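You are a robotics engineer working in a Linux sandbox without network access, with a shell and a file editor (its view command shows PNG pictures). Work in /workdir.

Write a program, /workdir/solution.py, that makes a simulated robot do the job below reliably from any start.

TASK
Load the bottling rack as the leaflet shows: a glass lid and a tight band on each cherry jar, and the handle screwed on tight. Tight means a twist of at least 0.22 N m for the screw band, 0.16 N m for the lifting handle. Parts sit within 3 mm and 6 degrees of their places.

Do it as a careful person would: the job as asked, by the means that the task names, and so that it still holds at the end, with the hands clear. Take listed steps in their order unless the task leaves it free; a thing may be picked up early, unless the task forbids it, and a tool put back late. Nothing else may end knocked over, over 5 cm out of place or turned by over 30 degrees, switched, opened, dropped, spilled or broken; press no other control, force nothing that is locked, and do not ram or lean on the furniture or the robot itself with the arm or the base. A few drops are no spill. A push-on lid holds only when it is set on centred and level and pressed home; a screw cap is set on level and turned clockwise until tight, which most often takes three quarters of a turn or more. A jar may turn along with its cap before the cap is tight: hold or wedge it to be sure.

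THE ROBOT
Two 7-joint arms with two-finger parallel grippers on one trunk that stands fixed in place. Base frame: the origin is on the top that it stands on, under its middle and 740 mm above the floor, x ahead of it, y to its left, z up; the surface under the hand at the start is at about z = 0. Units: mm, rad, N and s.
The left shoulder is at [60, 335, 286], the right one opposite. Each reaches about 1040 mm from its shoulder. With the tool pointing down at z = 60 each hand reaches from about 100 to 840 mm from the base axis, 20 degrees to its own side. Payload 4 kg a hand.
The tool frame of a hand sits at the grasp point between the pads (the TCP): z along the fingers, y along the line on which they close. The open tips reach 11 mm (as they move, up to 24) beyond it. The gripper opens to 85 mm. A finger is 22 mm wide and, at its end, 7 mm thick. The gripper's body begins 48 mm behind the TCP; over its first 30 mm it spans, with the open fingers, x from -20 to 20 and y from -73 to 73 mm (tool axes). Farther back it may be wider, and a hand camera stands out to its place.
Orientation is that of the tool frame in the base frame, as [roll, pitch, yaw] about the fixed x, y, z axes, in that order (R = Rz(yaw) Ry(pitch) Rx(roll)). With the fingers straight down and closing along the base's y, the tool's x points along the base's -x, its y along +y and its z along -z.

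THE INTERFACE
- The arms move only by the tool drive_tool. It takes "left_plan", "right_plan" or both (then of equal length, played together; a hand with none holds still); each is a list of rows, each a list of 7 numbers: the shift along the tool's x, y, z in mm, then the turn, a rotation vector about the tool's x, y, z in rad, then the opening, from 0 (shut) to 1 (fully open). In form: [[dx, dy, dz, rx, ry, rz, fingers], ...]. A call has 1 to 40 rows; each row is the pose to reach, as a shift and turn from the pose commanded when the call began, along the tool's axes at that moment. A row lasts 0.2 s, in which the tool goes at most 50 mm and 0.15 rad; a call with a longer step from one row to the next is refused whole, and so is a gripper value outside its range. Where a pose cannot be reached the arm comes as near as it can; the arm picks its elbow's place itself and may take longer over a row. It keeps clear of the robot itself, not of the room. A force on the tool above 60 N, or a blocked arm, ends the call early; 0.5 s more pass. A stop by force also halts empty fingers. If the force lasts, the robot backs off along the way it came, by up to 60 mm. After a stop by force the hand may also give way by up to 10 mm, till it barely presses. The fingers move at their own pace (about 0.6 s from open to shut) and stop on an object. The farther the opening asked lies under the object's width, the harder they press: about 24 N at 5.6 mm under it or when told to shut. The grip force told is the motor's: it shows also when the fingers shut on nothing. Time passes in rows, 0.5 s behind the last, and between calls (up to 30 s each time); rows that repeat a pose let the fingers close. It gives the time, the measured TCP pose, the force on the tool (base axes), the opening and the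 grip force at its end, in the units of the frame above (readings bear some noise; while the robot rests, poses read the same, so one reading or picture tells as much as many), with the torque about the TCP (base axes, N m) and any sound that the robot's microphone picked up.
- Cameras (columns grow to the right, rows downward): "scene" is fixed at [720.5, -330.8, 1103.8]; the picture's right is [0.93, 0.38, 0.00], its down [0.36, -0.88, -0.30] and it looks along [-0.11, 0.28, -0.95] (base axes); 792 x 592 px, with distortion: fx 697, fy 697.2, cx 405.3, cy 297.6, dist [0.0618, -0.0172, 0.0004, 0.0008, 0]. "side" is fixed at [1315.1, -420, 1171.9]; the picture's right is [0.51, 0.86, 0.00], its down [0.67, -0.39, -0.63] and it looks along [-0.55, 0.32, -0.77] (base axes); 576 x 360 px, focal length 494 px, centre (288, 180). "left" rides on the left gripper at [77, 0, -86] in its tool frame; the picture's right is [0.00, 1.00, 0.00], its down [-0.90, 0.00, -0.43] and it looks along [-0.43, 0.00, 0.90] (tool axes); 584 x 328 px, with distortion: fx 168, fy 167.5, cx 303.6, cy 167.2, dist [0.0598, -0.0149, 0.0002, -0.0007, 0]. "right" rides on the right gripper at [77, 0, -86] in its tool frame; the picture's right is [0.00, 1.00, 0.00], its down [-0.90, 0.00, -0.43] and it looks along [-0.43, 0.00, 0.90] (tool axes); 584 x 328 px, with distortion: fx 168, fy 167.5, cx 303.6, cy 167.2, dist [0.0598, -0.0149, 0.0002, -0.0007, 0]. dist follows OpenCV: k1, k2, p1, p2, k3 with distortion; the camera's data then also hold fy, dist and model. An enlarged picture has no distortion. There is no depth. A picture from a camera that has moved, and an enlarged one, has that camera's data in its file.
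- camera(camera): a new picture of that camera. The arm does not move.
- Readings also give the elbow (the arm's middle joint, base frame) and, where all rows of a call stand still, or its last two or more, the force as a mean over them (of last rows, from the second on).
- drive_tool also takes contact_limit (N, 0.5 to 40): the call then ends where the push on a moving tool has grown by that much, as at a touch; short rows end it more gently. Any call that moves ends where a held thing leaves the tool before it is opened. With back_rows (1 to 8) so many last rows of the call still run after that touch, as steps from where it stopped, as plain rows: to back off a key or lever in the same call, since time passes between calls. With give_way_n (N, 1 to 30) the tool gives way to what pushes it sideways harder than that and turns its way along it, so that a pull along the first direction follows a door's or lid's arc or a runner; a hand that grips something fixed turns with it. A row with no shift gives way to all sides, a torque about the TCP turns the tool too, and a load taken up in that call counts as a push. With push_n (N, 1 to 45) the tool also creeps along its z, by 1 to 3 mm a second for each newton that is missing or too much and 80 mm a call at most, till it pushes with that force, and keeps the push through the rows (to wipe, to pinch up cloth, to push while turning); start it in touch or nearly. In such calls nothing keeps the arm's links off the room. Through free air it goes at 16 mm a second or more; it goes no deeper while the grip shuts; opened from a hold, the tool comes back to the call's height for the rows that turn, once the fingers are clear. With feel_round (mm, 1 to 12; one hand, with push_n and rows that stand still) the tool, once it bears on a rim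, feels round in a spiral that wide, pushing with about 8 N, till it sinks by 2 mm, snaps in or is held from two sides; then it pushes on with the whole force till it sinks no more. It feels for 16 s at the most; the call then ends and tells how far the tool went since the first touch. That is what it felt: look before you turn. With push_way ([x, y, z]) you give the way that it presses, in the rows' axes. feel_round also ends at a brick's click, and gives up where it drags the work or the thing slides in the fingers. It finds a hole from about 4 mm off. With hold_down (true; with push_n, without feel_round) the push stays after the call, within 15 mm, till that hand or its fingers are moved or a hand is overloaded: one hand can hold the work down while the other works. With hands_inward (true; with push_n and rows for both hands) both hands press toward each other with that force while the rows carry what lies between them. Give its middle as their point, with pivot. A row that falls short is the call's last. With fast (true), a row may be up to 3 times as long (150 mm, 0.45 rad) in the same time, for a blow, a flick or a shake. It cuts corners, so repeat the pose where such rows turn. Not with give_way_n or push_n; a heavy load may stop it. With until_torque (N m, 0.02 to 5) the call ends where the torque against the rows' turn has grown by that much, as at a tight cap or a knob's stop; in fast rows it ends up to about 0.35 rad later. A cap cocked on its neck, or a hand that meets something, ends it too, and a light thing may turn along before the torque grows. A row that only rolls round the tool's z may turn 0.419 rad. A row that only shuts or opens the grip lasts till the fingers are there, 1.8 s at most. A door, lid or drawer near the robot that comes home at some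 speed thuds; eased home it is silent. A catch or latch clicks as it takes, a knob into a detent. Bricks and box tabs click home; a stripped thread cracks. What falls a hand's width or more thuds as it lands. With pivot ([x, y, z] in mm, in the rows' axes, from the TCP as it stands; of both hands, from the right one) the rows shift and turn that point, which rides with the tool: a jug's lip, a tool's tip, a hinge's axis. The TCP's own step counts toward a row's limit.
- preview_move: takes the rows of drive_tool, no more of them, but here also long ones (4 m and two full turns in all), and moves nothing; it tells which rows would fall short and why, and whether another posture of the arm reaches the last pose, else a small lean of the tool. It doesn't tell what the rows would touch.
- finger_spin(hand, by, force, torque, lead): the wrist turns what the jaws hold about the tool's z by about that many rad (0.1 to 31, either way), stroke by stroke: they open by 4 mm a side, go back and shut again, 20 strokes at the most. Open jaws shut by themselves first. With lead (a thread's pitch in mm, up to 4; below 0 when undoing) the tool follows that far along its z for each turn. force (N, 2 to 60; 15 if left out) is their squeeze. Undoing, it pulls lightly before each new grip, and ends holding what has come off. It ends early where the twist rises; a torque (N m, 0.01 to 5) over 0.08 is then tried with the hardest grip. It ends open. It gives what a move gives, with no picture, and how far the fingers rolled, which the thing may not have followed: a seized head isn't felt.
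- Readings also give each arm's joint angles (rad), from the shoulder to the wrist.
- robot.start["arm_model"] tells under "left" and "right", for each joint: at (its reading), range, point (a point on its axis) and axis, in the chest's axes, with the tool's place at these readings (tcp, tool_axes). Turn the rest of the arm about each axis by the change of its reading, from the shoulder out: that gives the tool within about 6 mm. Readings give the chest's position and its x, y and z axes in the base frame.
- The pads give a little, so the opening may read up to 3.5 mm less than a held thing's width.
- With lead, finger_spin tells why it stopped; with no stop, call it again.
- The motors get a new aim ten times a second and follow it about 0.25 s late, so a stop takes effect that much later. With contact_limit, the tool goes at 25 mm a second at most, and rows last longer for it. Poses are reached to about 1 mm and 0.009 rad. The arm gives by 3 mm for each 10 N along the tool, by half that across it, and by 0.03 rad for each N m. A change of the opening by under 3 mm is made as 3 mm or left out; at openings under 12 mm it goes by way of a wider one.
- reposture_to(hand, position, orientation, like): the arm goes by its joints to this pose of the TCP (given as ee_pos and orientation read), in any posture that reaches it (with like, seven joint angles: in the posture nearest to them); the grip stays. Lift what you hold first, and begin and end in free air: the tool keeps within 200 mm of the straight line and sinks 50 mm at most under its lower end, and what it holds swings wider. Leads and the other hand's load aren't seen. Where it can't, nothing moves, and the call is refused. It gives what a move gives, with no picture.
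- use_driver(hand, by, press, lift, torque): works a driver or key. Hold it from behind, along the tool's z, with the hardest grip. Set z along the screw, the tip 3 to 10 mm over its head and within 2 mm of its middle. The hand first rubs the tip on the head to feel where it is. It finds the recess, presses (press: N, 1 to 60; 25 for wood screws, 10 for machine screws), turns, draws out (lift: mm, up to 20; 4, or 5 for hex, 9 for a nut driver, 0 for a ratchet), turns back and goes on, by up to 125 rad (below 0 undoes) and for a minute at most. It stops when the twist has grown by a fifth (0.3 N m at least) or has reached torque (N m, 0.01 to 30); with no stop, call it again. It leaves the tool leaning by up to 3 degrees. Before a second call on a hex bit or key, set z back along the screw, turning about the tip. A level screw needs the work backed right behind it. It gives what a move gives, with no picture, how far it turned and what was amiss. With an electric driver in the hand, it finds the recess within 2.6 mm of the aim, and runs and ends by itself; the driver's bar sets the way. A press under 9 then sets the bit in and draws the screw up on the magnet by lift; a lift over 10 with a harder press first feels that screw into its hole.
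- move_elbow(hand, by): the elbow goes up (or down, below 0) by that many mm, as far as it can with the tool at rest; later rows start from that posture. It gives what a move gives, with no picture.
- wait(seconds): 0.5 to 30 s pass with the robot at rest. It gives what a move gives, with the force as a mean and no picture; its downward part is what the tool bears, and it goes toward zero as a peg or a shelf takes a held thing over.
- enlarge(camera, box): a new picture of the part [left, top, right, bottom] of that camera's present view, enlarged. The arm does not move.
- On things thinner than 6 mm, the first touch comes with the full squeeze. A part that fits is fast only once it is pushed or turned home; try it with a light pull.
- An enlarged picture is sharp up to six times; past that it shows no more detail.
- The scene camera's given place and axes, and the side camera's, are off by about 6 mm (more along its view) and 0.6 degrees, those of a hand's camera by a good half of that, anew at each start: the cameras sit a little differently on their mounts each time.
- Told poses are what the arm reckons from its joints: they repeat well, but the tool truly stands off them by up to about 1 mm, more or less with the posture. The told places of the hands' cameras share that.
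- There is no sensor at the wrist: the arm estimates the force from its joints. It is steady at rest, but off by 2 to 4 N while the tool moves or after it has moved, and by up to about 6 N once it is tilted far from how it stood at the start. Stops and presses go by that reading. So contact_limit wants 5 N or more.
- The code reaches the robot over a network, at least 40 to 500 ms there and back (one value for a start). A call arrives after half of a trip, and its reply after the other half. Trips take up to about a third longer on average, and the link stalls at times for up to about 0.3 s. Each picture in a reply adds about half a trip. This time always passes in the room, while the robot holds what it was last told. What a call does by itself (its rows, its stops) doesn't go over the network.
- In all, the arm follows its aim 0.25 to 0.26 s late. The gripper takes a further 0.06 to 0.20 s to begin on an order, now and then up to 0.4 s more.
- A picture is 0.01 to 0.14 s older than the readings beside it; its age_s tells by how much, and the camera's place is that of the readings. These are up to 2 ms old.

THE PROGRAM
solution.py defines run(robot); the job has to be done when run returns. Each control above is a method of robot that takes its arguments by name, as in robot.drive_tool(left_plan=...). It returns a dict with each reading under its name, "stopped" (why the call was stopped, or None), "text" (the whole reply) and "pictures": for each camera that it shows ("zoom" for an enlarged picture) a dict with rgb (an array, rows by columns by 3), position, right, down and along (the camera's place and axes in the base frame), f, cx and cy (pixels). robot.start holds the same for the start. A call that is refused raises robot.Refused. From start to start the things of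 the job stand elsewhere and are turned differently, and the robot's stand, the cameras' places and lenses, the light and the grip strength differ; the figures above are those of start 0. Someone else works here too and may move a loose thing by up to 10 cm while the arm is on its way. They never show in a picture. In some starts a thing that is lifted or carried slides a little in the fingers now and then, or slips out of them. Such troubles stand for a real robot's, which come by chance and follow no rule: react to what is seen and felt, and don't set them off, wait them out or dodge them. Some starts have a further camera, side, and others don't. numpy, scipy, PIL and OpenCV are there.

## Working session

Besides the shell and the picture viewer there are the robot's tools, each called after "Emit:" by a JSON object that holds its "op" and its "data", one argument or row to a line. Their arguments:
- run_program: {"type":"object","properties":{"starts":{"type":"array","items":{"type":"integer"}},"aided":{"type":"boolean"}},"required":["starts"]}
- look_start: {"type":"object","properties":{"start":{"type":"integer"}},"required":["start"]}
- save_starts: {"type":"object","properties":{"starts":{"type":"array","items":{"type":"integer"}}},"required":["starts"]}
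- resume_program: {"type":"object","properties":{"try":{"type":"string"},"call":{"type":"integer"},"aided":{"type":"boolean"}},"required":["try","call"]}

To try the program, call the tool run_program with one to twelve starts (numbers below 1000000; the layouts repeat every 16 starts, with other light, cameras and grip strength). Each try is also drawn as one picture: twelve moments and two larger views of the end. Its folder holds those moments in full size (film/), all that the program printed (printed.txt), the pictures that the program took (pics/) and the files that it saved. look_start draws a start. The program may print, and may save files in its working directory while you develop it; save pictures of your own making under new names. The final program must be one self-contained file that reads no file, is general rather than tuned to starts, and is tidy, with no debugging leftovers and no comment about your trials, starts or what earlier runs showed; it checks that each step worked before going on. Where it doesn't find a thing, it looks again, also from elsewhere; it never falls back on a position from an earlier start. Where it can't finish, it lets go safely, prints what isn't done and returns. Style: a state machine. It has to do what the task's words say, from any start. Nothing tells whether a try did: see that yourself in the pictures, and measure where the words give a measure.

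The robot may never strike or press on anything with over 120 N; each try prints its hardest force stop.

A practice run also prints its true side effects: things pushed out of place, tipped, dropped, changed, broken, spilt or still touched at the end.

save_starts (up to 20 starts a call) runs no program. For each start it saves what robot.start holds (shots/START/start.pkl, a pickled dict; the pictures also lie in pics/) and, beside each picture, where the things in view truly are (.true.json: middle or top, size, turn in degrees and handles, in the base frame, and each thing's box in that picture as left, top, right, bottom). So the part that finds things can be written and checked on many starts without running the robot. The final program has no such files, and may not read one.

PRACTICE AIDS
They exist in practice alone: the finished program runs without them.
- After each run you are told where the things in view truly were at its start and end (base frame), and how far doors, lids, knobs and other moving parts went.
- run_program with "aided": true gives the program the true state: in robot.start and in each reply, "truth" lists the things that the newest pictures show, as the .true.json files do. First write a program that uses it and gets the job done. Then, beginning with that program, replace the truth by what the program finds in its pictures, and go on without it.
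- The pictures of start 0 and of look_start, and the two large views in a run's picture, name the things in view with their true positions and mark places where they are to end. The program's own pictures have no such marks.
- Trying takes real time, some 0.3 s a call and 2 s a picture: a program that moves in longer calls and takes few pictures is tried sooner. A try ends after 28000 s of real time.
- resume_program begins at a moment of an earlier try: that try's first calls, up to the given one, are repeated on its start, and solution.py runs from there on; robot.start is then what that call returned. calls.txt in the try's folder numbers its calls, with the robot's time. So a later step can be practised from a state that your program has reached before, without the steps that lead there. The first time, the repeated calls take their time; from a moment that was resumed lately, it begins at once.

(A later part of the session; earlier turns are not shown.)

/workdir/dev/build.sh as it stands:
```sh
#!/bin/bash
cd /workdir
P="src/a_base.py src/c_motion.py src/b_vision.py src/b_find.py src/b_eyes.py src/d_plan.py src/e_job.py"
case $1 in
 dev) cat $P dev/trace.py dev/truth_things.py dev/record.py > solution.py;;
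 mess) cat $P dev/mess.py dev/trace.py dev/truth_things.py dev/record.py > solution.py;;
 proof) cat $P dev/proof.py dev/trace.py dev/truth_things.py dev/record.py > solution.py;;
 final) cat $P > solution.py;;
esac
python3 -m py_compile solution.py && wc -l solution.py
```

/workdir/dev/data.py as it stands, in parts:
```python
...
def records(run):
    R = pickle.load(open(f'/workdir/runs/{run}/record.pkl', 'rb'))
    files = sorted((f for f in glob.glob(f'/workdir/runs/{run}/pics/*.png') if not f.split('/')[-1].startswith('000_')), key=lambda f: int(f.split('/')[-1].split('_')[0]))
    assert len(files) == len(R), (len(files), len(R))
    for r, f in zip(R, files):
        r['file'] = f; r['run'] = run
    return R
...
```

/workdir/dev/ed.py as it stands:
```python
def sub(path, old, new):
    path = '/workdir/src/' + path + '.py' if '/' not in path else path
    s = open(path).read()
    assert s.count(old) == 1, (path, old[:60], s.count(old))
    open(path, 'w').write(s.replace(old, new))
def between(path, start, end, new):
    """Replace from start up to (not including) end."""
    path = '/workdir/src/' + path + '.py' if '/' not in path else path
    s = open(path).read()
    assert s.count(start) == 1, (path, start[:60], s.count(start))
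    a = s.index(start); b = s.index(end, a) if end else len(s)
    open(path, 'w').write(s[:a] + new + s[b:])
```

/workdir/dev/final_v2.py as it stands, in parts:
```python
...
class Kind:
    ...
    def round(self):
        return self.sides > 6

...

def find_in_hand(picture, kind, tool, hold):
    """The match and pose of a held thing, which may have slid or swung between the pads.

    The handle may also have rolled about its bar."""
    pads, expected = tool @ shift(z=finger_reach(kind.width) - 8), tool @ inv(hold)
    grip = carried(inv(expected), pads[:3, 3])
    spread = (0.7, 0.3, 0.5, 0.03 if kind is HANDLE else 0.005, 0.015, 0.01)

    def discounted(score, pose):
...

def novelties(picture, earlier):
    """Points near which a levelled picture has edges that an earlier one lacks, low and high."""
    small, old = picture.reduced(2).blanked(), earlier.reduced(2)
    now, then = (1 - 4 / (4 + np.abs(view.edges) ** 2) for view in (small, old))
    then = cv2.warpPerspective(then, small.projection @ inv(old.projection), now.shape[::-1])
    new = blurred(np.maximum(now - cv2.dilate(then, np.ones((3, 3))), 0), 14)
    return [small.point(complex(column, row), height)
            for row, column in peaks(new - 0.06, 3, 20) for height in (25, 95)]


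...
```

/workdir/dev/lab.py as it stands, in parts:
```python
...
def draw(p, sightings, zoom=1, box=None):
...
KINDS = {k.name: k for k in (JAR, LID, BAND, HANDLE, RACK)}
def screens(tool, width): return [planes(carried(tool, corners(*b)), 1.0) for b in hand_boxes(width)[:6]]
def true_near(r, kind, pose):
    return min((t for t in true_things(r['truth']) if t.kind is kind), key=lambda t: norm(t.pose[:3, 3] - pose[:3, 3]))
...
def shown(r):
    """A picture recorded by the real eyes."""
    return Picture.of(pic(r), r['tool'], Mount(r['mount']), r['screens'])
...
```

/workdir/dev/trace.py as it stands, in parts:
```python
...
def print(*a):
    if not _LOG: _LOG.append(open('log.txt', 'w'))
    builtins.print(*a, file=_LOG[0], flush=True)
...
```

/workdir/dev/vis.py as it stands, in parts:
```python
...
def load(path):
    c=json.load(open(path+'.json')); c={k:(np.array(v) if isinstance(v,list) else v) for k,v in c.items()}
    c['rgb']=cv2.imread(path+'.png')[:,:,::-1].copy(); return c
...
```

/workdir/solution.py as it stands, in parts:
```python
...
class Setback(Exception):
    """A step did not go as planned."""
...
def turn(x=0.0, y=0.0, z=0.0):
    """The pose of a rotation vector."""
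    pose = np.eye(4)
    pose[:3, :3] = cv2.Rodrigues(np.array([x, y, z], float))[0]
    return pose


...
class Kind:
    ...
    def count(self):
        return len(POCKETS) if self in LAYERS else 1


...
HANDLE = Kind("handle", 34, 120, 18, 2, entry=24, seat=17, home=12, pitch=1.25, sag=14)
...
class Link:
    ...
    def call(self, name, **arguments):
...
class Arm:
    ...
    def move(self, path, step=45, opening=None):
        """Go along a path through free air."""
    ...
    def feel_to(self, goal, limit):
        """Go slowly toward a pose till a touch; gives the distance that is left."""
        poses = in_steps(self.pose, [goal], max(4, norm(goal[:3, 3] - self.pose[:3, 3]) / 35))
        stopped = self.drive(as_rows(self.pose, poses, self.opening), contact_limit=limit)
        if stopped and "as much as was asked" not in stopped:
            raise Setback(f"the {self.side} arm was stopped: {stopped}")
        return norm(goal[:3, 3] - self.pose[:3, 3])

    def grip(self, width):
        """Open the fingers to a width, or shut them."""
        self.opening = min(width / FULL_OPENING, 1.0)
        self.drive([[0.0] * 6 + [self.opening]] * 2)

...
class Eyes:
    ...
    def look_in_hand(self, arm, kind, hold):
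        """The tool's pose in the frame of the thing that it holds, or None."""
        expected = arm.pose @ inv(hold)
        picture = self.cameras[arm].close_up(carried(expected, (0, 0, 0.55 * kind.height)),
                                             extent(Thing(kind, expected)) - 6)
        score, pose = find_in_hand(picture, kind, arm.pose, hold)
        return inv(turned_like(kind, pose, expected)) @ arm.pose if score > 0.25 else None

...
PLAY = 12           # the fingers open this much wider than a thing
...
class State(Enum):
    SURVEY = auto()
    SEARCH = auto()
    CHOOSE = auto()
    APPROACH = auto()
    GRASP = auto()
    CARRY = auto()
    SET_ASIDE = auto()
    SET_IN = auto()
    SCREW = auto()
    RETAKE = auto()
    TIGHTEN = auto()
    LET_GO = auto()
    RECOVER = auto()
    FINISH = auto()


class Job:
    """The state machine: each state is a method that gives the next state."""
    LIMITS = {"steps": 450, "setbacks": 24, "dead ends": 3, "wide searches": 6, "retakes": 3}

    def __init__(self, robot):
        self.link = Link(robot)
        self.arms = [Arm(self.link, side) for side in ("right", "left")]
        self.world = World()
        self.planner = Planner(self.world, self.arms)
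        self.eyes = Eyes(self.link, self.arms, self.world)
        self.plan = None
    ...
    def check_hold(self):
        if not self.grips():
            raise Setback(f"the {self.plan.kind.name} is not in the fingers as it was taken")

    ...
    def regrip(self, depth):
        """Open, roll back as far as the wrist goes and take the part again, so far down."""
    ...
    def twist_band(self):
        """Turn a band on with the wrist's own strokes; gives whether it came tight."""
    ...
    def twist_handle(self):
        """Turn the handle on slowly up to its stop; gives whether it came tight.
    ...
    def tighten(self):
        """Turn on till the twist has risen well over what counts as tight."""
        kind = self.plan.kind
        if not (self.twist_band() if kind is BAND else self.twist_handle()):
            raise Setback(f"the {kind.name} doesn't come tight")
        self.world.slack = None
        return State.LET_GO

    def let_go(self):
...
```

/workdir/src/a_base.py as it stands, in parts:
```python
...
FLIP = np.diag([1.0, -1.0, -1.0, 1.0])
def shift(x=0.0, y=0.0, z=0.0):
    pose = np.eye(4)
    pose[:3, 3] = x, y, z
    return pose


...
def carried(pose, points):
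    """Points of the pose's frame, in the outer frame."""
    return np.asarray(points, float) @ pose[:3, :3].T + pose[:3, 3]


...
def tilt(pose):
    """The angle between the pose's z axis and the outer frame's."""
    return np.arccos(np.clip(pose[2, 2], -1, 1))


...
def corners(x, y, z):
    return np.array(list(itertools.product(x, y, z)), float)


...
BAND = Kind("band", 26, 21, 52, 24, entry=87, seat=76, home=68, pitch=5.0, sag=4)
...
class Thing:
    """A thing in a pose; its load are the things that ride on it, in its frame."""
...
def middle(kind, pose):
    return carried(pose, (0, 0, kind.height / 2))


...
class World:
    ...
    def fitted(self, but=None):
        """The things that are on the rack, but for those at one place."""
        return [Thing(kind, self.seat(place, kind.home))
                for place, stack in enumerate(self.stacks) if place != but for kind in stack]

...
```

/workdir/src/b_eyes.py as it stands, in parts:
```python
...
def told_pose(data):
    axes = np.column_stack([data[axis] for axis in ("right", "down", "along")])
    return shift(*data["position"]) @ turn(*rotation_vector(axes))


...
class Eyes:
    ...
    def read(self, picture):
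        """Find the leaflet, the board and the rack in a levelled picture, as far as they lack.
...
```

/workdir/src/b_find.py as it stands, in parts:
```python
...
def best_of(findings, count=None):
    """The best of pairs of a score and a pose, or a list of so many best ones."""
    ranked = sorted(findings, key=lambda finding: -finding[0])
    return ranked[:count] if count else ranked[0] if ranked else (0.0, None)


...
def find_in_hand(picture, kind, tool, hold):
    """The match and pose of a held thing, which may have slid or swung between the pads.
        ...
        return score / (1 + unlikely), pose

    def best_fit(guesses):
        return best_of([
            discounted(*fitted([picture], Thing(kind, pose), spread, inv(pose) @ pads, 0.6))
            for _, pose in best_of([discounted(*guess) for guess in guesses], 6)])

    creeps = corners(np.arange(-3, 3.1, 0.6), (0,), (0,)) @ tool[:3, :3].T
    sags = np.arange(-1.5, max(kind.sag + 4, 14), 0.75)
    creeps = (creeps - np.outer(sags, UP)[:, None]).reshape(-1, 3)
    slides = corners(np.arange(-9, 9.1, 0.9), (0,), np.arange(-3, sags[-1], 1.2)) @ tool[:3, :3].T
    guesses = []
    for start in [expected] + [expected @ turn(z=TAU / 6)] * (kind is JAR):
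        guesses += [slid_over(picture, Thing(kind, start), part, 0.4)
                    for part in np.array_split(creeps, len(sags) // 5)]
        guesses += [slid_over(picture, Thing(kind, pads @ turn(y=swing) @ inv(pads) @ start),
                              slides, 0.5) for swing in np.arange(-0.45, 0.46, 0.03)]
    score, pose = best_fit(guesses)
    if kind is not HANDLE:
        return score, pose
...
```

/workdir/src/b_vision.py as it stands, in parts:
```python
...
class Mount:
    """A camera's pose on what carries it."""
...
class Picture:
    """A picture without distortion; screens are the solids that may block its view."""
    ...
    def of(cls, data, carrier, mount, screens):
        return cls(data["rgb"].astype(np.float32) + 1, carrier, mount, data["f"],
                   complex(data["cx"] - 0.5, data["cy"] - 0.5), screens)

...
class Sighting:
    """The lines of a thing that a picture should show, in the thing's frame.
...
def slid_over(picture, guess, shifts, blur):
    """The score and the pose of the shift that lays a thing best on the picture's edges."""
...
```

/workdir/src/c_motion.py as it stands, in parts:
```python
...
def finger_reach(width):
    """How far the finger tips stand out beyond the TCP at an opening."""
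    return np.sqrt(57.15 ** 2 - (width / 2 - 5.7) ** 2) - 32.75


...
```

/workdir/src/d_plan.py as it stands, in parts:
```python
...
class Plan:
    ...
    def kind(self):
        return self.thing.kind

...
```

```bash
cd /workdir; cat dev/g5.py; cat dev/vis.py dev/lab.py | head -90; ls runs/*/record.pkl | wc -l; grep -n "def slid_over" -A22 src/b_vision.py src/b_find.py; grep -n "^class Picture" -A40 src/b_vision.py
```

```text
"""The handle in the hand, on recorded pictures."""
exec(open('/workdir/dev/lab.py').read())
import glob
ims=[]
for run in sorted(d.split('/')[-1] for d in glob.glob('/workdir/runs/0[12]*') if int(d.split('/')[-1][:3])>=18)[int(sys.argv[1])::2]:
    for i,r in [(i,r) for i,r in enumerate(records(run)) if r['tag']=='held' and r['kind']=='handle'][:2]:
        p=shown(r); t=true_near(r,HANDLE,r['guess']); t0=time.time()
        s,q=find_in_hand(p,HANDLE,r['tool'],inv(r['guess'])@r['tool'])
        e=(q-t.pose)[:3,3]; 
        print(run[1:3],run[9:],i,'%.2f'%s,'foot',e.round(1),'tilt %.0f/%.0f'%(np.degrees(tilt(q)),np.degrees(tilt(t.pose))),'%.1fs'%(time.time()-t0),'!'*int(norm(e[:2])>2.5),flush=True)
        if norm(e[:2])>2.5 or tilt(t.pose)>.06: cv2.imwrite(f'/tmp/h_{run[9:]}_{i}.png',label(cv2.resize(draw(p,[Sighting(p,Thing(HANDLE,q))],1),(584,328)),f'{run} {i}'))
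import cv2,numpy as np,json
def load(path):
    c=json.load(open(path+'.json')); c={k:(np.array(v) if isinstance(v,list) else v) for k,v in c.items()}
    c['rgb']=cv2.imread(path+'.png')[:,:,::-1].copy(); return c
def proj(c,P):
    q=(np.asarray(P,float)-c['position'])@np.array([c['right'],c['down'],c['along']]).T
    x=q[...,:2]/q[...,2:]; 
    if 'dist' in c:
        r2=(x**2).sum(-1,keepdims=True); k=c['dist']; x=x*(1+k[0]*r2+k[1]*r2*r2)
    return x*[c['f'],c.get('fy',c['f'])]+[c['cx'],c['cy']]
def ortho(c,O,ex,ey,xr,yr,s,tick=10,grid=False):
    xs=np.arange(xr[0],xr[1],1/s); ys=np.arange(yr[1],yr[0],-1/s)
    P=np.array(O)+xs[None,:,None]*np.array(ex)+ys[:,None,None]*np.array(ey)
    u=proj(c,P).astype(np.float32)-0.5
    im=cv2.remap(c['rgb'][:,:,::-1].copy(),u[...,0],u[...,1],cv2.INTER_CUBIC)
    if tick:
        ov=im.copy()
        for v in range(int(np.ceil(xr[0]/tick))*tick,int(xr[1]),tick):
            k=int(round((v-xr[0])*s)); cv2.line(ov,(k,0),(k,im.shape[0] if grid else 8),(255,0,255),1); cv2.putText(im,str(v),(k+1,20),0,0.35,(255,0,255),1)
        for v in range(int(np.ceil(yr[0]/tick))*tick,int(yr[1]),tick):
            k=int(round((yr[1]-v)*s)); cv2.line(ov,(0,k),(im.shape[1] if grid else 8,k),(255,0,255),1); cv2.putText(im,str(v),(10,k-1),0,0.35,(255,0,255),1)
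        im=cv2.addWeighted(im,0.65,ov,0.35,0)
    return im
"""Loads the program's parts and the recorded data, for experiments."""
import sys, time, pickle; sys.path.insert(0, '/workdir/dev')
import os
for _f in ('src/a_base.py', 'src/c_motion.py', 'src/b_vision.py', 'src/b_find.py', 'src/b_eyes.py'):
    if os.path.exists('/workdir/' + _f): exec(compile(open('/workdir/' + _f).read(), _f, 'exec'))
_t = open('/workdir/dev/truth_eyes.py').read(); exec(_t[:_t.index('class Eyes')])
from data import *
from mont import mont
np.set_printoptions(suppress=True, linewidth=200, precision=2)
def start_truth(run):
    s = int(run.split('start')[1]) % 16
    import json
    t = json.load(open(f'/workdir/shots/{s}/pics/000_scene.true.json'))
    return true_things(t if isinstance(t, list) else t['things'])
def draw(p, sightings, zoom=1, box=None):
    im = cv2.resize(p.rgb[:, :, ::-1].clip(0, 255).astype(np.uint8), None, fx=zoom, fy=zoom, interpolation=cv2.INTER_CUBIC)
    allp = []
    for s in sightings:
        if not len(s.lines): continue
        px, w = p.lines(carried(s.thing.pose, s.lines)); c = s.misfit(1.0)[1]; allp.append(px)
        for u, k in zip(px, c):
            cv2.circle(im, (int(((u.real + .5) * zoom - .5) * 16), int(((u.imag + .5) * zoom - .5) * 16)), 14, (0, 255, 0) if k > .4 else (255, 0, 255), -1, cv2.LINE_AA, 4)
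    if box and allp:
        a = np.concatenate(allp) * zoom; c = complex(a.real.min() + a.real.max(), a.imag.min() + a.imag.max()) / 2; h = max(np.ptp(a.real), np.ptp(a.imag)) * .65
        M = np.array([[box / 2 / h, 0, box / 2 - c.real * box / 2 / h], [0, box / 2 / h, box / 2 - c.imag * box / 2 / h]])
        im = cv2.warpAffine(im, M, (box, box))
    return im
def label(im, text):
    cv2.putText(im, text, (3, 13), 0, .45, (0, 0, 0), 3); cv2.putText(im, text, (3, 13), 0, .45, (255, 255, 255), 1); return im
def twist(P): return np.r_[P[:3, 3], np.degrees(rotation_vector(P))]
KINDS = {k.name: k for k in (JAR, LID, BAND, HANDLE, RACK)}
def screens(tool, width): return [planes(carried(tool, corners(*b)), 1.0) for b in hand_boxes(width)[:6]]
def true_near(r, kind, pose):
    return min((t for t in true_things(r['truth']) if t.kind is kind), key=lambda t: norm(t.pose[:3, 3] - pose[:3, 3]))
def close_looks(kind, tags=('look', 'held', 'placed'), runs=RUNS, fallen=False):
    cal = pickle.load(open('/tmp/cal.pkl', 'rb'))
    for run in runs:
        start_truth(run)
        for i, r in enumerate(records(run)):
            if r['tag'] in tags and r.get('kind') == kind.name and (run.endswith('11') and i > 17) == fallen:
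                g = r['guess'] if 'guess' in r else [t for t in true_things(r['truth']) if t.kind is RACK][0].pose @ shift(*PLACES[r['place']], kind.home)
                t = true_near(r, kind, g)
                if kind in (LID, BAND): t.pose = t.pose @ turn(z=heading(g) - heading(t.pose))
                yield r, Picture.of(pic(r), r['tool'], Mount(cal[run, r['cam']][0]), screens(r['tool'], r['width'])), t

def fitted_true(r):
    T = true_things(r['truth']); rack = [t for t in T if t.kind is RACK][0]
    return [Thing(KINDS[k], rack.pose @ shift(*PLACES[i], KINDS[k].home)) for i, st in enumerate(r['stacks']) for k in st]
def true_world(run):
    w = World()
    for t in start_truth(run):
        if t.kind in (BOARD, LEAFLET, RACK): setattr(w, t.kind.name, t)
    return w
def error(kind, true, pose):
    d = middle(kind, pose) - middle(kind, true); h = 0 if kind in (LID, BAND) else np.degrees(wrapped(heading(pose) - heading(true), TAU / kind.sides))
    return np.r_[d, np.degrees(tilt(inv(true) @ pose)), h]
import json
def shot(s, cam='scene'):
    """An undistorted start picture with the true things of that start."""
    st = pickle.load(open(f'/workdir/shots/{s}/start.pkl', 'rb')); d = st['pictures'].get(cam)
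    th = {}
    for c in st['pictures']:
        for t in json.load(open(f'/workdir/shots/{s}/pics/000_{c}.true.json'))['things']: th[(t['name'], tuple(t['centre']))] = t
    return st, (undist(d) if d else None), true_things(list(th.values()))
def undist(d):
    rgb = d['rgb']
    if 'dist' in d: rgb = cv2.undistort(rgb, np.array([[d['f'], 0, d['cx'] - .5], [0, d['f'], d['cy'] - .5], [0, 0, 1]]), np.array(d['dist']))
120
src/b_vision.py:455:def slid_over(picture, guess, shifts, blur):
src/b_vision.py-456-    """The score and the pose of the shift that lays a thing best on the picture's edges."""
src/b_vision.py-457-    sigma = max(blur * picture.scale(guess.pose[:3, 3]), 1)
src/b_vision.py-458-    sighting = Sighting(picture, guess, sigma, sparse=2)
src/b_vision.py-459-    if len(sighting.lines) < 12:
src/b_vision.py-460-        return 0.0, guess.pose
src/b_vision.py-461-    ends = sighting.ends
src/b_vision.py-462-    edges = sampled(picture.spread(sigma), picture.pixels(ends.mean(axis=1) + shifts[:, None]))
src/b_vision.py-463-    scores = sighting.evidence((edges * np.conj(picture.lines(ends)[1]) ** 2).real)
src/b_vision.py-464-    return scores.max(), shift(*shifts[scores.argmax()]) @ guess.pose
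src/b_vision.py-465-
src/b_vision.py-466-
src/b_vision.py-467-def peaks(scores, count, distance):
src/b_vision.py-468-    """The rows and columns of the highest peaks that lie a distance apart."""
src/b_vision.py-469-    tops = (scores > 0) & (scores == cv2.dilate(scores, np.ones((2 * distance + 1,) * 2)))
src/b_vision.py-470-    return sorted(map(tuple, np.argwhere(tops)), key=lambda top: -scores[top])[:count]
src/b_vision.py-471-
src/b_vision.py-472-
src/b_vision.py-473-def correlation(edges, offsets, ways):
src/b_vision.py-474-    """For each pixel: how well the edges agree with lines at offsets from it."""
src/b_vision.py-475-    half = int(np.abs(offsets).max()) + 1
src/b_vision.py-476-    kernel, cells = np.zeros((2 * half + 1,) * 2, np.complex64), np.rint(offsets) + half * (1 + 1j)
src/b_vision.py-477-    np.add.at(kernel, (cells.imag.astype(int), cells.real.astype(int)), ways ** 2 / len(ways))
69:class Picture:
70-    """A picture without distortion; screens are the solids that may block its view."""
71-    rgb: np.ndarray
72-    carrier: np.ndarray
73-    mount: Mount
74-    focal: float
75-    centre: complex
76-    screens: list = field(default_factory=list)
77-    spreads: dict = field(default_factory=dict, init=False)
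78-
79-    @classmethod
80-    def of(cls, data, carrier, mount, screens):
81-        return cls(data["rgb"].astype(np.float32) + 1, carrier, mount, data["f"],
82-                   complex(data["cx"] - 0.5, data["cy"] - 0.5), screens)
83-
84-    @classmethod
85-    def levelled(cls, tiles, cell):
86-        """Tiles from one place as a picture that looks straight down, at cell mm to the pixel.
87-
88-        What no tile shows is black."""
89-        eye, (near, right), (far, left) = tiles[0].eye, *WORKSPACE
90-        size = int((far - near) / cell), int((left - right) / cell)
91-        whole = cls(np.zeros((*size[::-1], 3), np.float32), shift(*eye) @ FLIP, Mount(),
92-                    eye[2] / cell, complex(eye[0] - near, left - eye[1]) / cell, tiles[0].screens)
93-        total = np.zeros(size[::-1], np.float32)
94-        for tile in tiles:
95-            warp = whole.projection @ inv(tile.projection)
96-            inward = cv2.distanceTransform(tile.filled.astype(np.uint8), cv2.DIST_L1, 3)
97-            weight = cv2.warpPerspective(np.minimum(inward, 60) * tile.focal ** 3, warp, size)
98-            whole.rgb += cv2.warpPerspective(tile.rgb, warp, size) * weight[..., None]
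99-            total += weight
100-        whole.rgb /= np.maximum(total, 1)[..., None]
101-        return whole
102-
103-    @property
104-    def pose(self):
105-        return self.carrier @ self.mount.pose
106-
107-    @property
108-    def eye(self):
109-        return self.pose[:3, 3]
```

```bash
cd /workdir; sed -n 90,140p dev/lab.py; cat > dev/i1.py <<'EOF'
"""The band of start 582 in the hand."""
exec(open('/workdir/dev/lab.py').read())
import json
from vis import load
run='/workdir/runs/032_start582/pics/'
c0=load(run+'000_left')
M=shift(77,0,-86); M[:3,:3]=np.column_stack([[0,1,0],[-0.9,0,-0.43]/norm([0.9,0.43]),[-0.43,0,0.9]/norm([0.9,0.43])])
for n in (281,338,341):
    c=load(run+f'{n}_zoom'); cam=told_pose(c); tool=cam@inv(M)
    p=Picture.of(c,tool,Mount(M.copy()),screens(tool,50.5))
    hold=shift(z=10.5)@FLIP@shift(0,0,4.5-finger_reach(52))
    t0=time.time(); s,q=find_in_hand(p,BAND,tool,hold)
    print(n,'%.2f'%s,'middle in tool',carried(inv(tool),middle(BAND,q)),'tilt %.1f'%np.degrees(tilt(inv(tool@FLIP)@q)),'%.1fs'%(time.time()-t0))
EOF
python3 dev/i1.py
python3 - <<'EOF'
exec(open('dev/ed.py').read())
sub('b_find', '''    sags = np.arange(-1.5, max(kind.sag + 4, 14), 0.75)
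''', '''    sags = np.arange(-13.5, max(kind.sag + 4, 14), 0.75)
''')
sub('b_find', '''    slides = corners(np.arange(-9, 9.1, 0.9), (0,), np.arange(-3, sags[-1], 1.2)) @ tool[:3, :3].T
''', '''    slides = corners(np.arange(-9, 9.1, 0.9), (0,), np.arange(-3, sags[-1], 1.2)) @ tool[:3, :3].T
''')
EOF
python3 dev/i1.py
```

```text
    return w
def overviews(run):
    R = [r for r in records(run) if r['tag'] in ('survey', 'search')]
    for k in range(0, len(R) - 8, 9): yield Picture.levelled([shown(r) for r in R[k:k + 9]], 2 / 3), R[k]
def bare_eyes(w):
    e = Eyes.__new__(Eyes); e.world, e.finder, e.rack_seen = w, Finder(w), False; return e
281 0.26 middle in tool [-4.68  0.43 21.31] tilt 1.9 0.1s
338 0.21 middle in tool [-0.68 -0.35 19.62] tilt 0.2 0.1s
341 0.18 middle in tool [-4.17 -0.23 15.77] tilt 5.3 0.1s
281 0.26 middle in tool [-4.68  0.43 21.31] tilt 1.9 0.1s
338 0.21 middle in tool [-0.68 -0.35 19.62] tilt 0.2 0.1s
341 0.18 middle in tool [-4.17 -0.23 15.77] tilt 5.3 0.1s
```

Emit:
{"op": "save_starts", "data": {
  "starts": [582]
}}

```text
shots/582: start.pkl, pics/000_scene.true.json, pics/000_right.true.json, pics/000_left.true.json, pics/000_side.true.json
```

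```bash
cd /workdir; python3 - <<'EOF'
s=open('dev/i1.py').read()
a=s.index("M=shift(77"); b=s.index("for n in")
s=s[:a]+'''st=pickle.load(open('/workdir/shots/582/start.pkl','rb'))
T=shift(*st['left_ee_pos']); T[:3,:3]=Rotation.from_euler('xyz',st['left_orientation']).as_matrix()
M=inv(T)@told_pose(st['pictures']['left']); print(M)
'''+s[b:]
s+='''    G=[slid_over(p,Thing(BAND,tool@inv(hold)),corners(np.arange(-8,8,.6),np.arange(-5,5,.6),(z,))@tool[:3,:3].T,0.5) for z in np.arange(-20,12,1.0)]
    s,q=max((fitted([p],Thing(BAND,g),(2,2,2,.03,.03,.01),shift(),1.0) for _,g in best_of(G,5)) if False else (fitted([p],Thing(BAND,g),(2,2,2,.03,.03,.01),shift(),1.0) for _,g in sorted(G,key=lambda x:-x[0])[:6]),key=lambda x:x[0])
    print('   free %.2f'%s,carried(inv(tool),middle(BAND,q)),'tilt %.1f'%np.degrees(tilt(inv(tool@FLIP)@q)))
'''
open('dev/i1.py','w').write(s)
EOF
python3 dev/i1.py
```

```text
[[ -0.    -0.9   -0.43  77.2 ]
 [  1.    -0.     0.    -1.29]
 [ -0.    -0.43   0.9  -85.5 ]
 [  0.     0.     0.     1.  ]]
281 0.58 middle in tool [-0.65  0.68 17.41] tilt 0.5 0.2s
   free 0.62 [-0.65  0.74 17.41] tilt 0.8
338 0.18 middle in tool [ 2.43 -0.04 15.41] tilt 6.8 0.1s
   free 0.67 [ 0.43 -3.53 -1.1 ] tilt 1.3
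341 0.18 middle in tool [ 0.06  0.02 13.25] tilt 0.2 0.1s
   free 0.64 [ 0.45 -3.5  -1.14] tilt 1.2
```

```bash
cd /workdir; cat >> dev/i1.py <<'EOF'
    ims=globals().setdefault('ims',[])
    ims.append(np.hstack([draw(p,[Sighting(p,Thing(BAND,q))],1),draw(p,[Sighting(p,Thing(BAND,tool@shift(z=5.5 if n>300 else 16.2)@FLIP@shift(z=-10.5)))],1)]))
cv2.imwrite('/tmp/m.png',np.vstack(ims))
EOF
python3 dev/i1.py >/dev/null; for n in 281 338 341; do cat runs/032_start582/pics/${n}_zoom.json | tr -d '\n '; echo; done
```

```text
{"position":[538.2,37.9,223.5],"right":[0.5024,-0.8646,-0.0045],"down":[-0.7783,-0.4546,0.4332],"along":[-0.3765,-0.2142,-0.9013],"f":459.6,"cx":285.3,"cy":69.0,"age_s":0.039}
{"position":[460.4,-21.3,221.6],"right":[-0.2654,-0.9642,-0.0031],"down":[-0.8708,0.2383,0.4301],"along":[-0.4139,0.1168,-0.9028],"f":429.3,"cx":297.7,"cy":59.3,"age_s":0.032}
{"position":[472.0,-27.3,211.1],"right":[-0.272,-0.9623,-0.0031],"down":[-0.834,0.2341,0.4998],"along":[-0.4802,0.1384,-0.8662],"f":440.3,"cx":299.1,"cy":39.9,"age_s":0.038}
```

View /tmp/m.png

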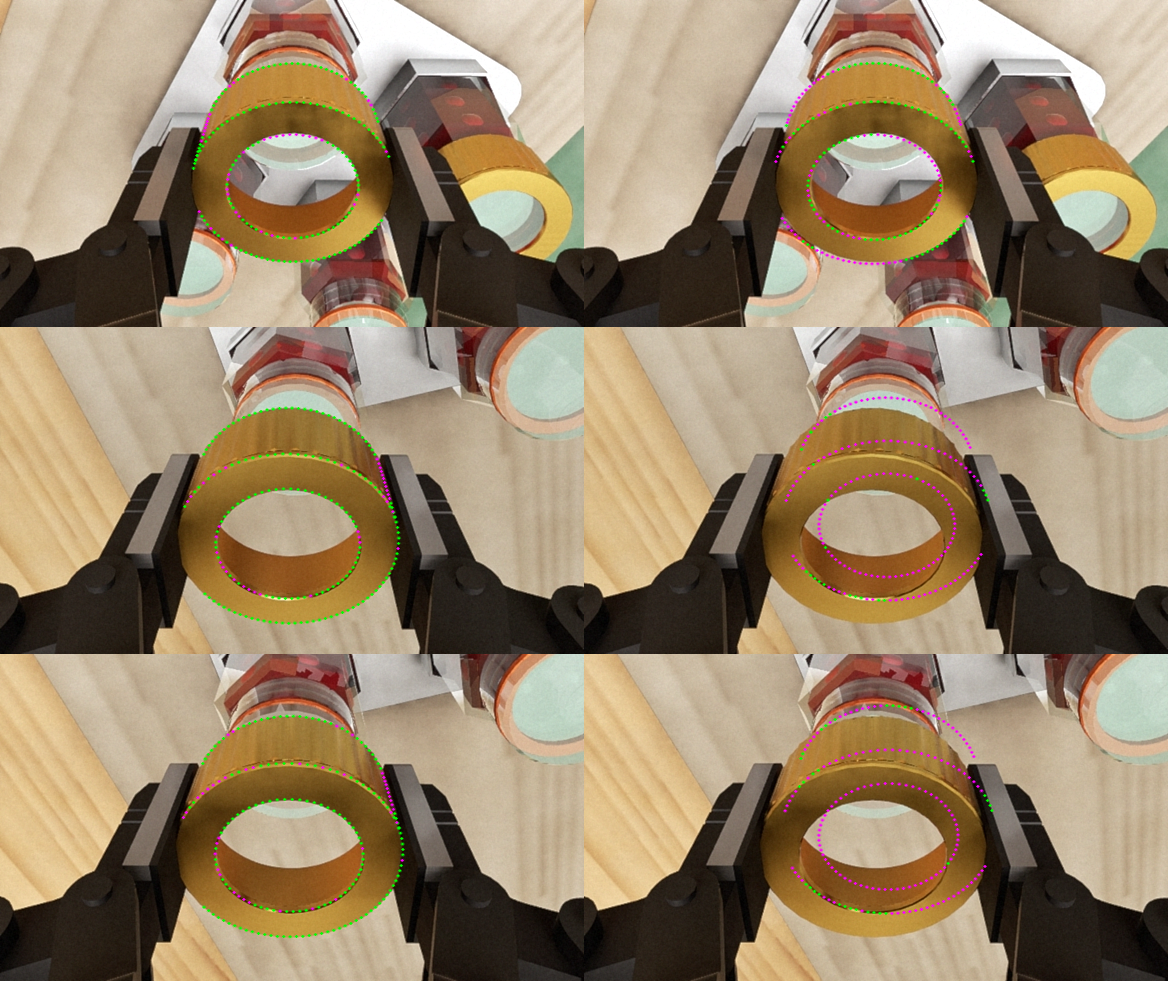

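```bash
cd /workdir; cat > dev/i2.py <<'EOF'
"""Old against new in-hand fit: on the band of start 582 and on recorded pictures."""
exec(open('/workdir/dev/lab.py').read())
import glob, re
from vis import load
new=find_in_hand
src=open('/workdir/dev/final_v2.py').read(); a=src.index('def find_in_hand'); exec(src[a:src.index('def novelties')]); old=find_in_hand
if sys.argv[1]=='582':
    run='/workdir/runs/032_start582/pics/'
    st=pickle.load(open('/workdir/shots/582/start.pkl','rb'))
    T=shift(*st['left_ee_pos']); T[:3,:3]=Rotation.from_euler('xyz',st['left_orientation']).as_matrix()
    M=shift(0,3.5,6.6)@inv(T)@told_pose(st['pictures']['left'])
    for n in (338,341):
        c=load(run+f'{n}_zoom'); tool=told_pose(c)@inv(M)
        p=Picture.of(c,tool,Mount(M.copy()),screens(tool,50.5))
        for f in (old,new):
            s,q=f(p,BAND,tool,shift(z=10.5)@FLIP@shift(0,0,4.5-finger_reach(52)))
            print(n,'%.2f'%s,'middle in tool',carried(inv(tool),middle(BAND,q)),'tilt %.1f'%np.degrees(tilt(inv(tool@FLIP)@q)))
    sys.exit()
rows=[]
for run in sorted(d.split('/')[-1] for d in glob.glob('/workdir/runs/0[123]*') if int(d.split('/')[-1][:3])>=18 and os.path.exists(d+'/record.pkl'))[int(sys.argv[1])::2][::2]:
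    try: R=records(run)
    except Exception as e: continue
    for i,r in enumerate(R):
        if r['tag']!='held' or not r['truth']: continue
        k=KINDS[r['kind']]
        try: p=shown(r); t=true_near(r,k,r['guess'])
        except Exception: continue
        out=[]
        for f,d in ((old,0),(new,0),(new,10)):
            s,q=f(p,k,r['tool'],inv(shift(z=-d)@r['guess'])@r['tool'])
            out+=[s,norm(middle(k,q)-middle(k,t.pose))]
        rows.append((k.name,run,i,*out))
pickle.dump(rows,open(f'/tmp/i2_{sys.argv[1]}.pkl','wb'))
EOF
python3 dev/i2.py 582; (timeout 550 python3 dev/i2.py 0 & timeout 550 python3 dev/i2.py 1; wait); cat > dev/i3.py <<'EOF'
import pickle,numpy as np
R=pickle.load(open('/tmp/i2_0.pkl','rb'))+pickle.load(open('/tmp/i2_1.pkl','rb'))
for k in ('jar','lid','band','handle'):
    A=np.array([r[3:] for r in R if r[0]==k]); print(k,len(A),'bad(>2.5mm) old/new/shifted',[(int((A[:,j]>2.5).sum())) for j in (1,3,5)],'scores 1,5,50%',[np.percentile(A[:,j],[1,5,50]).round(2).tolist() for j in (0,2,4)])
for r in R:
    if abs(r[4]-r[6])>1 or r[3]<0.4: print(r[:3],np.round(r[3:],2))
EOF
python3 dev/i3.py
```

```text
338 0.28 middle in tool [-5.37  0.22 16.59] tilt 2.1
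338 0.45 middle in tool [0.45 0.01 5.46] tilt 1.2
341 0.27 middle in tool [-1.91 -0.21 12.78] tilt 5.7
341 0.41 middle in tool [ 0.49 -0.02  5.2 ] tilt 0.1Traceback (most recent call last):
  File "/workdir/dev/i3.py", line 2, in <module>
    R=pickle.load(open('/tmp/i2_0.pkl','rb'))+pickle.load(open('/tmp/i2_1.pkl','rb'))
                  ~~~~^^^^^^^^^^^^^^^^^^^^^^
FileNotFoundError: [Errno 2] No such file or directory: '/tmp/i2_0.pkl'
```

```bash
cd /workdir; sed -i "s/if r\['tag'\]!='held' or not r\['truth'\]: continue/if r['tag']!='held' or not r['truth'] or time.time()-T0>420: continue/; s/^rows=\[\]/rows=[]; T0=time.time()/" dev/i2.py; export OMP_NUM_THREADS=1 OPENBLAS_NUM_THREADS=1; (python3 dev/i2.py 0 & python3 dev/i2.py 1; wait); python3 dev/i3.py
```

```text
jar 281 bad(>2.5mm) old/new/shifted [1, 1, 1] scores 1,5,50% [[0.49, 0.53, 0.59], [0.49, 0.53, 0.59], [0.35, 0.38, 0.43]]
lid 104 bad(>2.5mm) old/new/shifted [1, 1, 7] scores 1,5,50% [[0.5, 0.54, 0.63], [0.5, 0.54, 0.63], [0.36, 0.38, 0.46]]
band 171 bad(>2.5mm) old/new/shifted [4, 3, 5] scores 1,5,50% [[0.49, 0.56, 0.67], [0.49, 0.56, 0.67], [0.35, 0.41, 0.49]]
handle 39 bad(>2.5mm) old/new/shifted [0, 0, 0] scores 1,5,50% [[0.41, 0.43, 0.5], [0.41, 0.43, 0.5], [0.3, 0.31, 0.36]]
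('jar', '018_start3', 15) [ 0.16 33.17  0.16 33.17  0.17 33.77]
('band', '020_start43', 134) [0.42 2.85 0.45 0.54 0.31 2.83]
```

```bash
cd /workdir; sed -n 110,283p src/d_plan.py; cat dev/mess.py
```

```text
    """The cheapest of pairs of a cost and a pose that lie a distance apart."""
    return spread(spots, lambda spot: spot[0], count, lambda a, b: apart(a[1], b[1]) < distance)


class Planner:
    """Chooses the arm, the grasp, the place and the way."""

    def __init__(self, world, arms):
        self.world, self.arms = world, arms
        self.failed = []    # tool poses at which a grasp has come to nothing

    def terrain(self, without=None, place=None):
        """The terrain but for one thing and for what sits at one place of the rack."""
        world = self.world
        things = [thing for thing in world.fixtures() + world.loose if thing is not without]
        return Terrain(things + world.fitted(but=place))

    def has_the_table(self, arm):
        return all(other.resting for other in self.arms if other is not arm)

    def travel(self, arm, joints, goal, terrain, load=None):
        """The way to a tool pose and the joint angles at its end, or None for both.

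        An empty hand keeps high up while a part lies where it is not known. A load goes round
        the middle of the rack, from where it could hardly be fetched if it fell."""
        start = arm.forward(joints)[0]
        roll = arm.roll_between(joints, start, goal)
        if load is None:
            hand = np.r_[hand_cloud(FULL_OPENING), hand_cloud(55), hand_cloud(20)[::3]]
            paths = terrain.routes(arm, hand, start, goal, roll, gap=25, step=45,
                                   floor=170 if self.world.lacks_parts else 0)
        else:
            paths = terrain.routes(arm, load, start, goal, roll, gap=11, step=30,
                                   shun=self.world.rack.pose)
        for path in paths:
            after = arm.follow(joints, path)
            if after is not None:
                return path, after
        return None, None

    def way_to_view(self, arm, station, hindrance):
        """A way to a tool pose near a station, at which the open hand is clear of all things."""
        terrain, hand, goals = self.terrain(), hand_cloud(FULL_OPENING), []
        for offset in grid(120, 40):
            goal = shift(*offset) @ station
            rise = max(25 - terrain.gap(carried(goal, hand), 30), 0)
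            goal = shift(z=rise) @ goal
            cost = rise + 0.7 * norm(offset) + 20 * arm.strain(goal) + hindrance(goal)
            goals.append((cost, goal))
        for _, goal in best_spots([goal for goal in goals if goal[0] < np.inf], 3, 60):
            path, _ = self.travel(arm, arm.joints, goal, terrain)
            if path and arm.can_follow(path):
                return path
        return None

    def hand_cost(self, plan, tool, terrain):
        """A cost for taking or leaving a plan's thing at a tool pose."""
        back = plan.drawn_back(tool)
        strain = plan.arm.strain(tool, back)
        if strain == np.inf:
            return strain
        between = shift(*(back[:3, 3] - tool[:3, 3]) / 3) @ tool
        cloud = np.r_[hand_cloud(plan.width), hand_cloud(plan.width + PLAY)]
        return strain + terrain.crowding(cloud, (tool, between, back))

    def grasps(self, thing, terrain, grips, pitches):
        """Plans without a goal, one for each way to take the thing."""
        plans = []
        for (rank, grip), angle, pitch in itertools.product(
                enumerate(grips), headings(thing.kind), pitches):
            hold = grip.hold(angle, pitch)
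            tool = thing.pose @ hold
            if tilt(tool @ FLIP) > MOST_LEAN or grip.at_stem and meets_bar(hold, grip.width):
                continue
            cost = 0.7 * min(rank, 2) + 3 * abs(pitch) + 1.5 * tilt(tool @ FLIP) + 4 * sum(
                apart(tool, other) < 15 and norm(rotation_vector(inv(tool) @ other)) < 0.4
                for other in self.failed)
            for arm in self.arms:
                plan = Plan(arm, thing, hold, grip.width)
                plan.cost = cost + self.hand_cost(plan, tool, terrain)
                if plan.cost < np.inf:
                    roll = arm.roll_between(arm.joints, arm.pose, tool)
                    wound = abs(roll - arm.roll_sign * arm.joints[6])
                    plan.cost += 0.4 * abs(roll) + max(0, wound - 2) + 1.5 * arm.resting
                    plans.append(plan)
        return spread(plans, lambda plan: plan.cost, 24, lambda a, b: (
            a.arm is b.arm and norm(rotation_vector(inv(a.hold) @ b.hold)) < 0.33
            and abs(a.hold[2, 3] - b.hold[2, 3]) < 8))

    def plain_grasps(self, thing, terrain):
        """The grasps along a part's axis."""
        grips = [grip for grip in GRIPS[thing.kind] if not grip.side and not grip.heading]
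        return self.grasps(thing, terrain, grips, [0.0])

    def with_goal(self, plan, goal, place, terrain):
        """The plan completed by a goal."""
        plan = replace(plan, goal=goal, place=place)
        roll = wrapped(heading(plan.release) - heading(plan.grasp))
        plan.cost += 0.6 * abs(roll) + self.hand_cost(plan, plan.release, terrain)
        return plan

    def carry(self, plan, joints, terrain):
        """The way from a grasp to over the goal, if the arm can finish from there."""
        arm = plan.arm
        lifted = shift(z=LIFT + 1.6 * plan.kind.sag) @ arm.forward(joints)[0]
        joints = arm.follow(joints, [lifted])
        if joints is None:
            return None
        path, joints = self.travel(arm, joints, plan.arrival, terrain, plan.load)
        if path is None:
            return None
        screwed = plan.kind.pitch and plan.place is not None
        last = plan.release @ turn(z=FIRST_TURN if screwed else 0)
        if arm.follow(joints, [plan.release, last, plan.drawn_back(last)]) is None:
            return None
        return [lifted, *path]

    def first_feasible(self, plans, terrain):
        """The cheapest plan that the arm can carry out from where it is."""
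        surroundings = self.terrain()
        arrivals, tries = {}, Counter()
        for plan in sorted((p for p in plans if p.cost < np.inf), key=lambda p: p.cost):
            arm, key = plan.arm, (plan.arm, id(plan.hold))
            if key not in arrivals:
                way, joints = self.travel(arm, arm.joints, plan.drawn_back(plan.grasp),
                                          surroundings)
                arrivals[key] = way, arm.follow(joints, [plan.grasp]) if way else None
            way, joints = arrivals[key]
            tries[key] += 1
            if joints is None or tries[key] > 12:
                continue
            onward = self.carry(plan, joints, terrain)
            if onward and (not self.has_the_table(arm)
                           or arm.can_follow([*way, plan.grasp, *onward, plan.release])):
                return plan
        return None

    def candidates(self, kind):
        """The loose parts of a kind: first what has fallen on the rack, then the handiest."""
        world, busy = self.world, [arm for arm in self.arms if not arm.resting]

        def effort(thing):
            strain = sum(min(2, arm.strain(thing.pose @ plain_hold(kind))) for arm in busy)
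            return (world.inside_rack(thing.pose[:3, 3]) < 0,
                    apart(thing.pose, world.rack.pose) + 100 * strain)

        return sorted((thing for thing in world.loose if thing.kind is kind), key=effort)

    def fitting(self, thing):
        """A plan that takes a flat-lying part straight to a place on the rack.

        A jar goes to the farthest pocket, so that later ones need not pass over it."""
        if tilt(thing.pose) > FLAT:
            return None
        world, kind, terrain = self.world, thing.kind, self.terrain(without=thing)
        grasps = self.plain_grasps(thing, terrain)
        angles = headings(kind)[::max(1, kind.sides // 8)]
        for place in sorted(world.places_for(kind), reverse=kind is JAR,
                            key=lambda place: apart(world.seat(place, 0), thing.pose)):
            if terrain.gap(carried(world.seat(place, kind.entry + 5), thing_cloud(kind)), 0) < 0:
                continue
            seat, beside = world.seat(place, kind.seat), self.terrain(thing, place)
            plan = self.first_feasible([self.with_goal(grasp, seat @ turn(z=angle), place, beside)
                                        for grasp in grasps for angle in angles], terrain)
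            if plan:
                return plan
        return None

    def retaking(self, thing, place):
        """A plan that takes hold of a screwed part where it sits on the rack."""
        terrain = self.terrain(place=place)
        return self.first_feasible([self.with_goal(grasp, thing.pose, place, terrain)
                                    for grasp in self.plain_grasps(thing, terrain)], terrain)


# ---- development only: lets go of things on the way and feigns faults, to practise the recovery
import random
_ODDS = {JAR: 0.25, LID: 0.25, BAND: 0.25, HANDLE: 0.6, RACK: 0}
def _rng(job):
    if not hasattr(job, 'rng'):
        job.rng = random.Random(int(job.link.robot.start['pictures']['scene']['rgb'][::7, ::7].sum())); job.drops = Counter()
    return job.rng
_carry = Job.carry
def _messy(self):
    plan, arm, w, rng = self.plan, self.plan.arm, self.world, _rng(self)
    if plan.place is None or self.drops[plan.kind] >= 1 or rng.random() > _ODDS[plan.kind]:
        return _carry(self)
    self.drops[plan.kind] += 1
    path = self.planner.carry(plan, arm.joints, self.planner.terrain(without=plan.thing))
    poses = in_steps(arm.pose, path, 30) + [path[-1]]
    k = rng.randrange(2, len(poses))
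    rows = as_rows(arm.pose, (poses + [poses[-1]] * 3)[:k + 3], 0.0)[:40]
    for r in rows[max(k - 1, 0):]: r[6] = (plan.width + 5) / 85
    arm.drive(rows); arm.grip(0)
    raise Setback('DROP %s row %d/%d over %s' % (plan.kind.name, k, len(poses), carried(inv(w.rack.pose), (poses[k] @ inv(plan.hold))[:3, 3]).round()))
Job.carry = _messy
def _feigned(name, odds):
    f = getattr(Job, name)
    def g(self, *a):
        rng = _rng(self)
        if not self.drops[name, self.plan.kind is HANDLE] and rng.random() < odds * (3 if self.plan.kind is HANDLE else 1):
            self.drops[name, self.plan.kind is HANDLE] += 1; raise Setback('FEIGNED in ' + name)
        return f(self, *a)
    setattr(Job, name, g)
_feigned('regrip', 0.03); _feigned('aim', 0.03)
```

```bash
cd /workdir; python3 - <<'EOF'
exec(open('dev/ed.py').read())
sub('b_eyes', 'if score > 0.25 else None', 'if score > 0.3 else None')
sub('e_job', '''    TIGHTEN = auto()
''', '''    TIGHTEN = auto()
    TAKE_OFF = auto()
''')
sub('e_job', '''"wide searches": 6, "retakes": 3}''', '''"wide searches": 6, "retakes": 6}''')
sub('e_job', '''        if not (self.twist_band() if kind is BAND else self.twist_handle()):
            raise Setback(f"the {kind.name} doesn't come tight")
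        self.world.slack = None
        return State.LET_GO
''', '''        if kind is BAND and not self.twist_band():
            return State.TAKE_OFF
        if kind is HANDLE and not self.twist_handle():
            raise Setback("the handle doesn't come tight")
        self.world.slack = None
        return State.LET_GO

    def take_off(self):
        """Lift off a band that spins freely, to set it on anew."""
        plan, arm, world = self.plan, self.plan.arm, self.world
        print(f"the band at place {plan.place + 1} has missed its thread")
        self.count["retakes"] += 1
        self.regrip(BAND.seat - BAND.home)
        plan.hold = inv(plan.goal @ shift(z=BAND.home - BAND.seat)) @ arm.pose
        world.stacks[plan.place].pop()
        world.loose.append(plan.thing)
        world.slack, self.holding = None, True
        arm.move([plan.arrival], step=5)
        self.check_hold()
        return State.SET_IN
''')
EOF
cat > dev/miss.py <<'EOF'

# ---- development only: sets bands on badly, to practise taking them off again
_N = Counter()
_lower0 = Job.lower
def _bad(self, beyond):
    plan = self.plan
    if plan.kind is BAND and plan.place is not None:
        _N['band'] += 1
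        if _N['band'] in (1, 3):
            a = 2.0 * _N['band'] + plan.goal[0, 3]
            bad = shift(4.5 * np.cos(a), 4.5 * np.sin(a), 8) @ plan.goal @ turn(-0.1 * np.sin(a), 0.1 * np.cos(a), 0)
            plan.arm.feel_to(bad @ plan.hold, 8)
            plan.arm.grip(plan.width + PLAY); _N['skip'] = 1
            print('    BAD SET', _N['band'])
            return 0
    return _lower0(self, beyond)
Job.lower = _bad
_check0 = Job.check_hold
def _check(self):
    if _N['skip']: _N['skip'] = 0; return
    _check0(self)
Job.check_hold = _check
_tb0 = Job.twist_band
def _tb(self):
    if _N['band'] == 3 and not _N['feigned']:
        _N['feigned'] = 1; raise Setback('FEIGNED in tighten')
    r = _tb0(self)
    T = self.link.call('camera', camera=self.plan.arm.side).get('truth', [])
    print('    TWISTED', r, [(t['name'][:3], t['centre'], t['tilt']) for t in T if norm(np.array(t['centre'][:2]) - self.plan.goal[:2, 3]) < 15])
    return r
Job.twist_band = _tb
EOF
sed -i 's#^ final)# miss) cat $P dev/miss.py dev/trace.py dev/truth_things.py dev/record.py > solution.py;;\n final)#' dev/build.sh; dev/build.sh miss; awk 'length>100{print FILENAME": "FNR}' src/*.py
```

```text
2810 solution.py
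```

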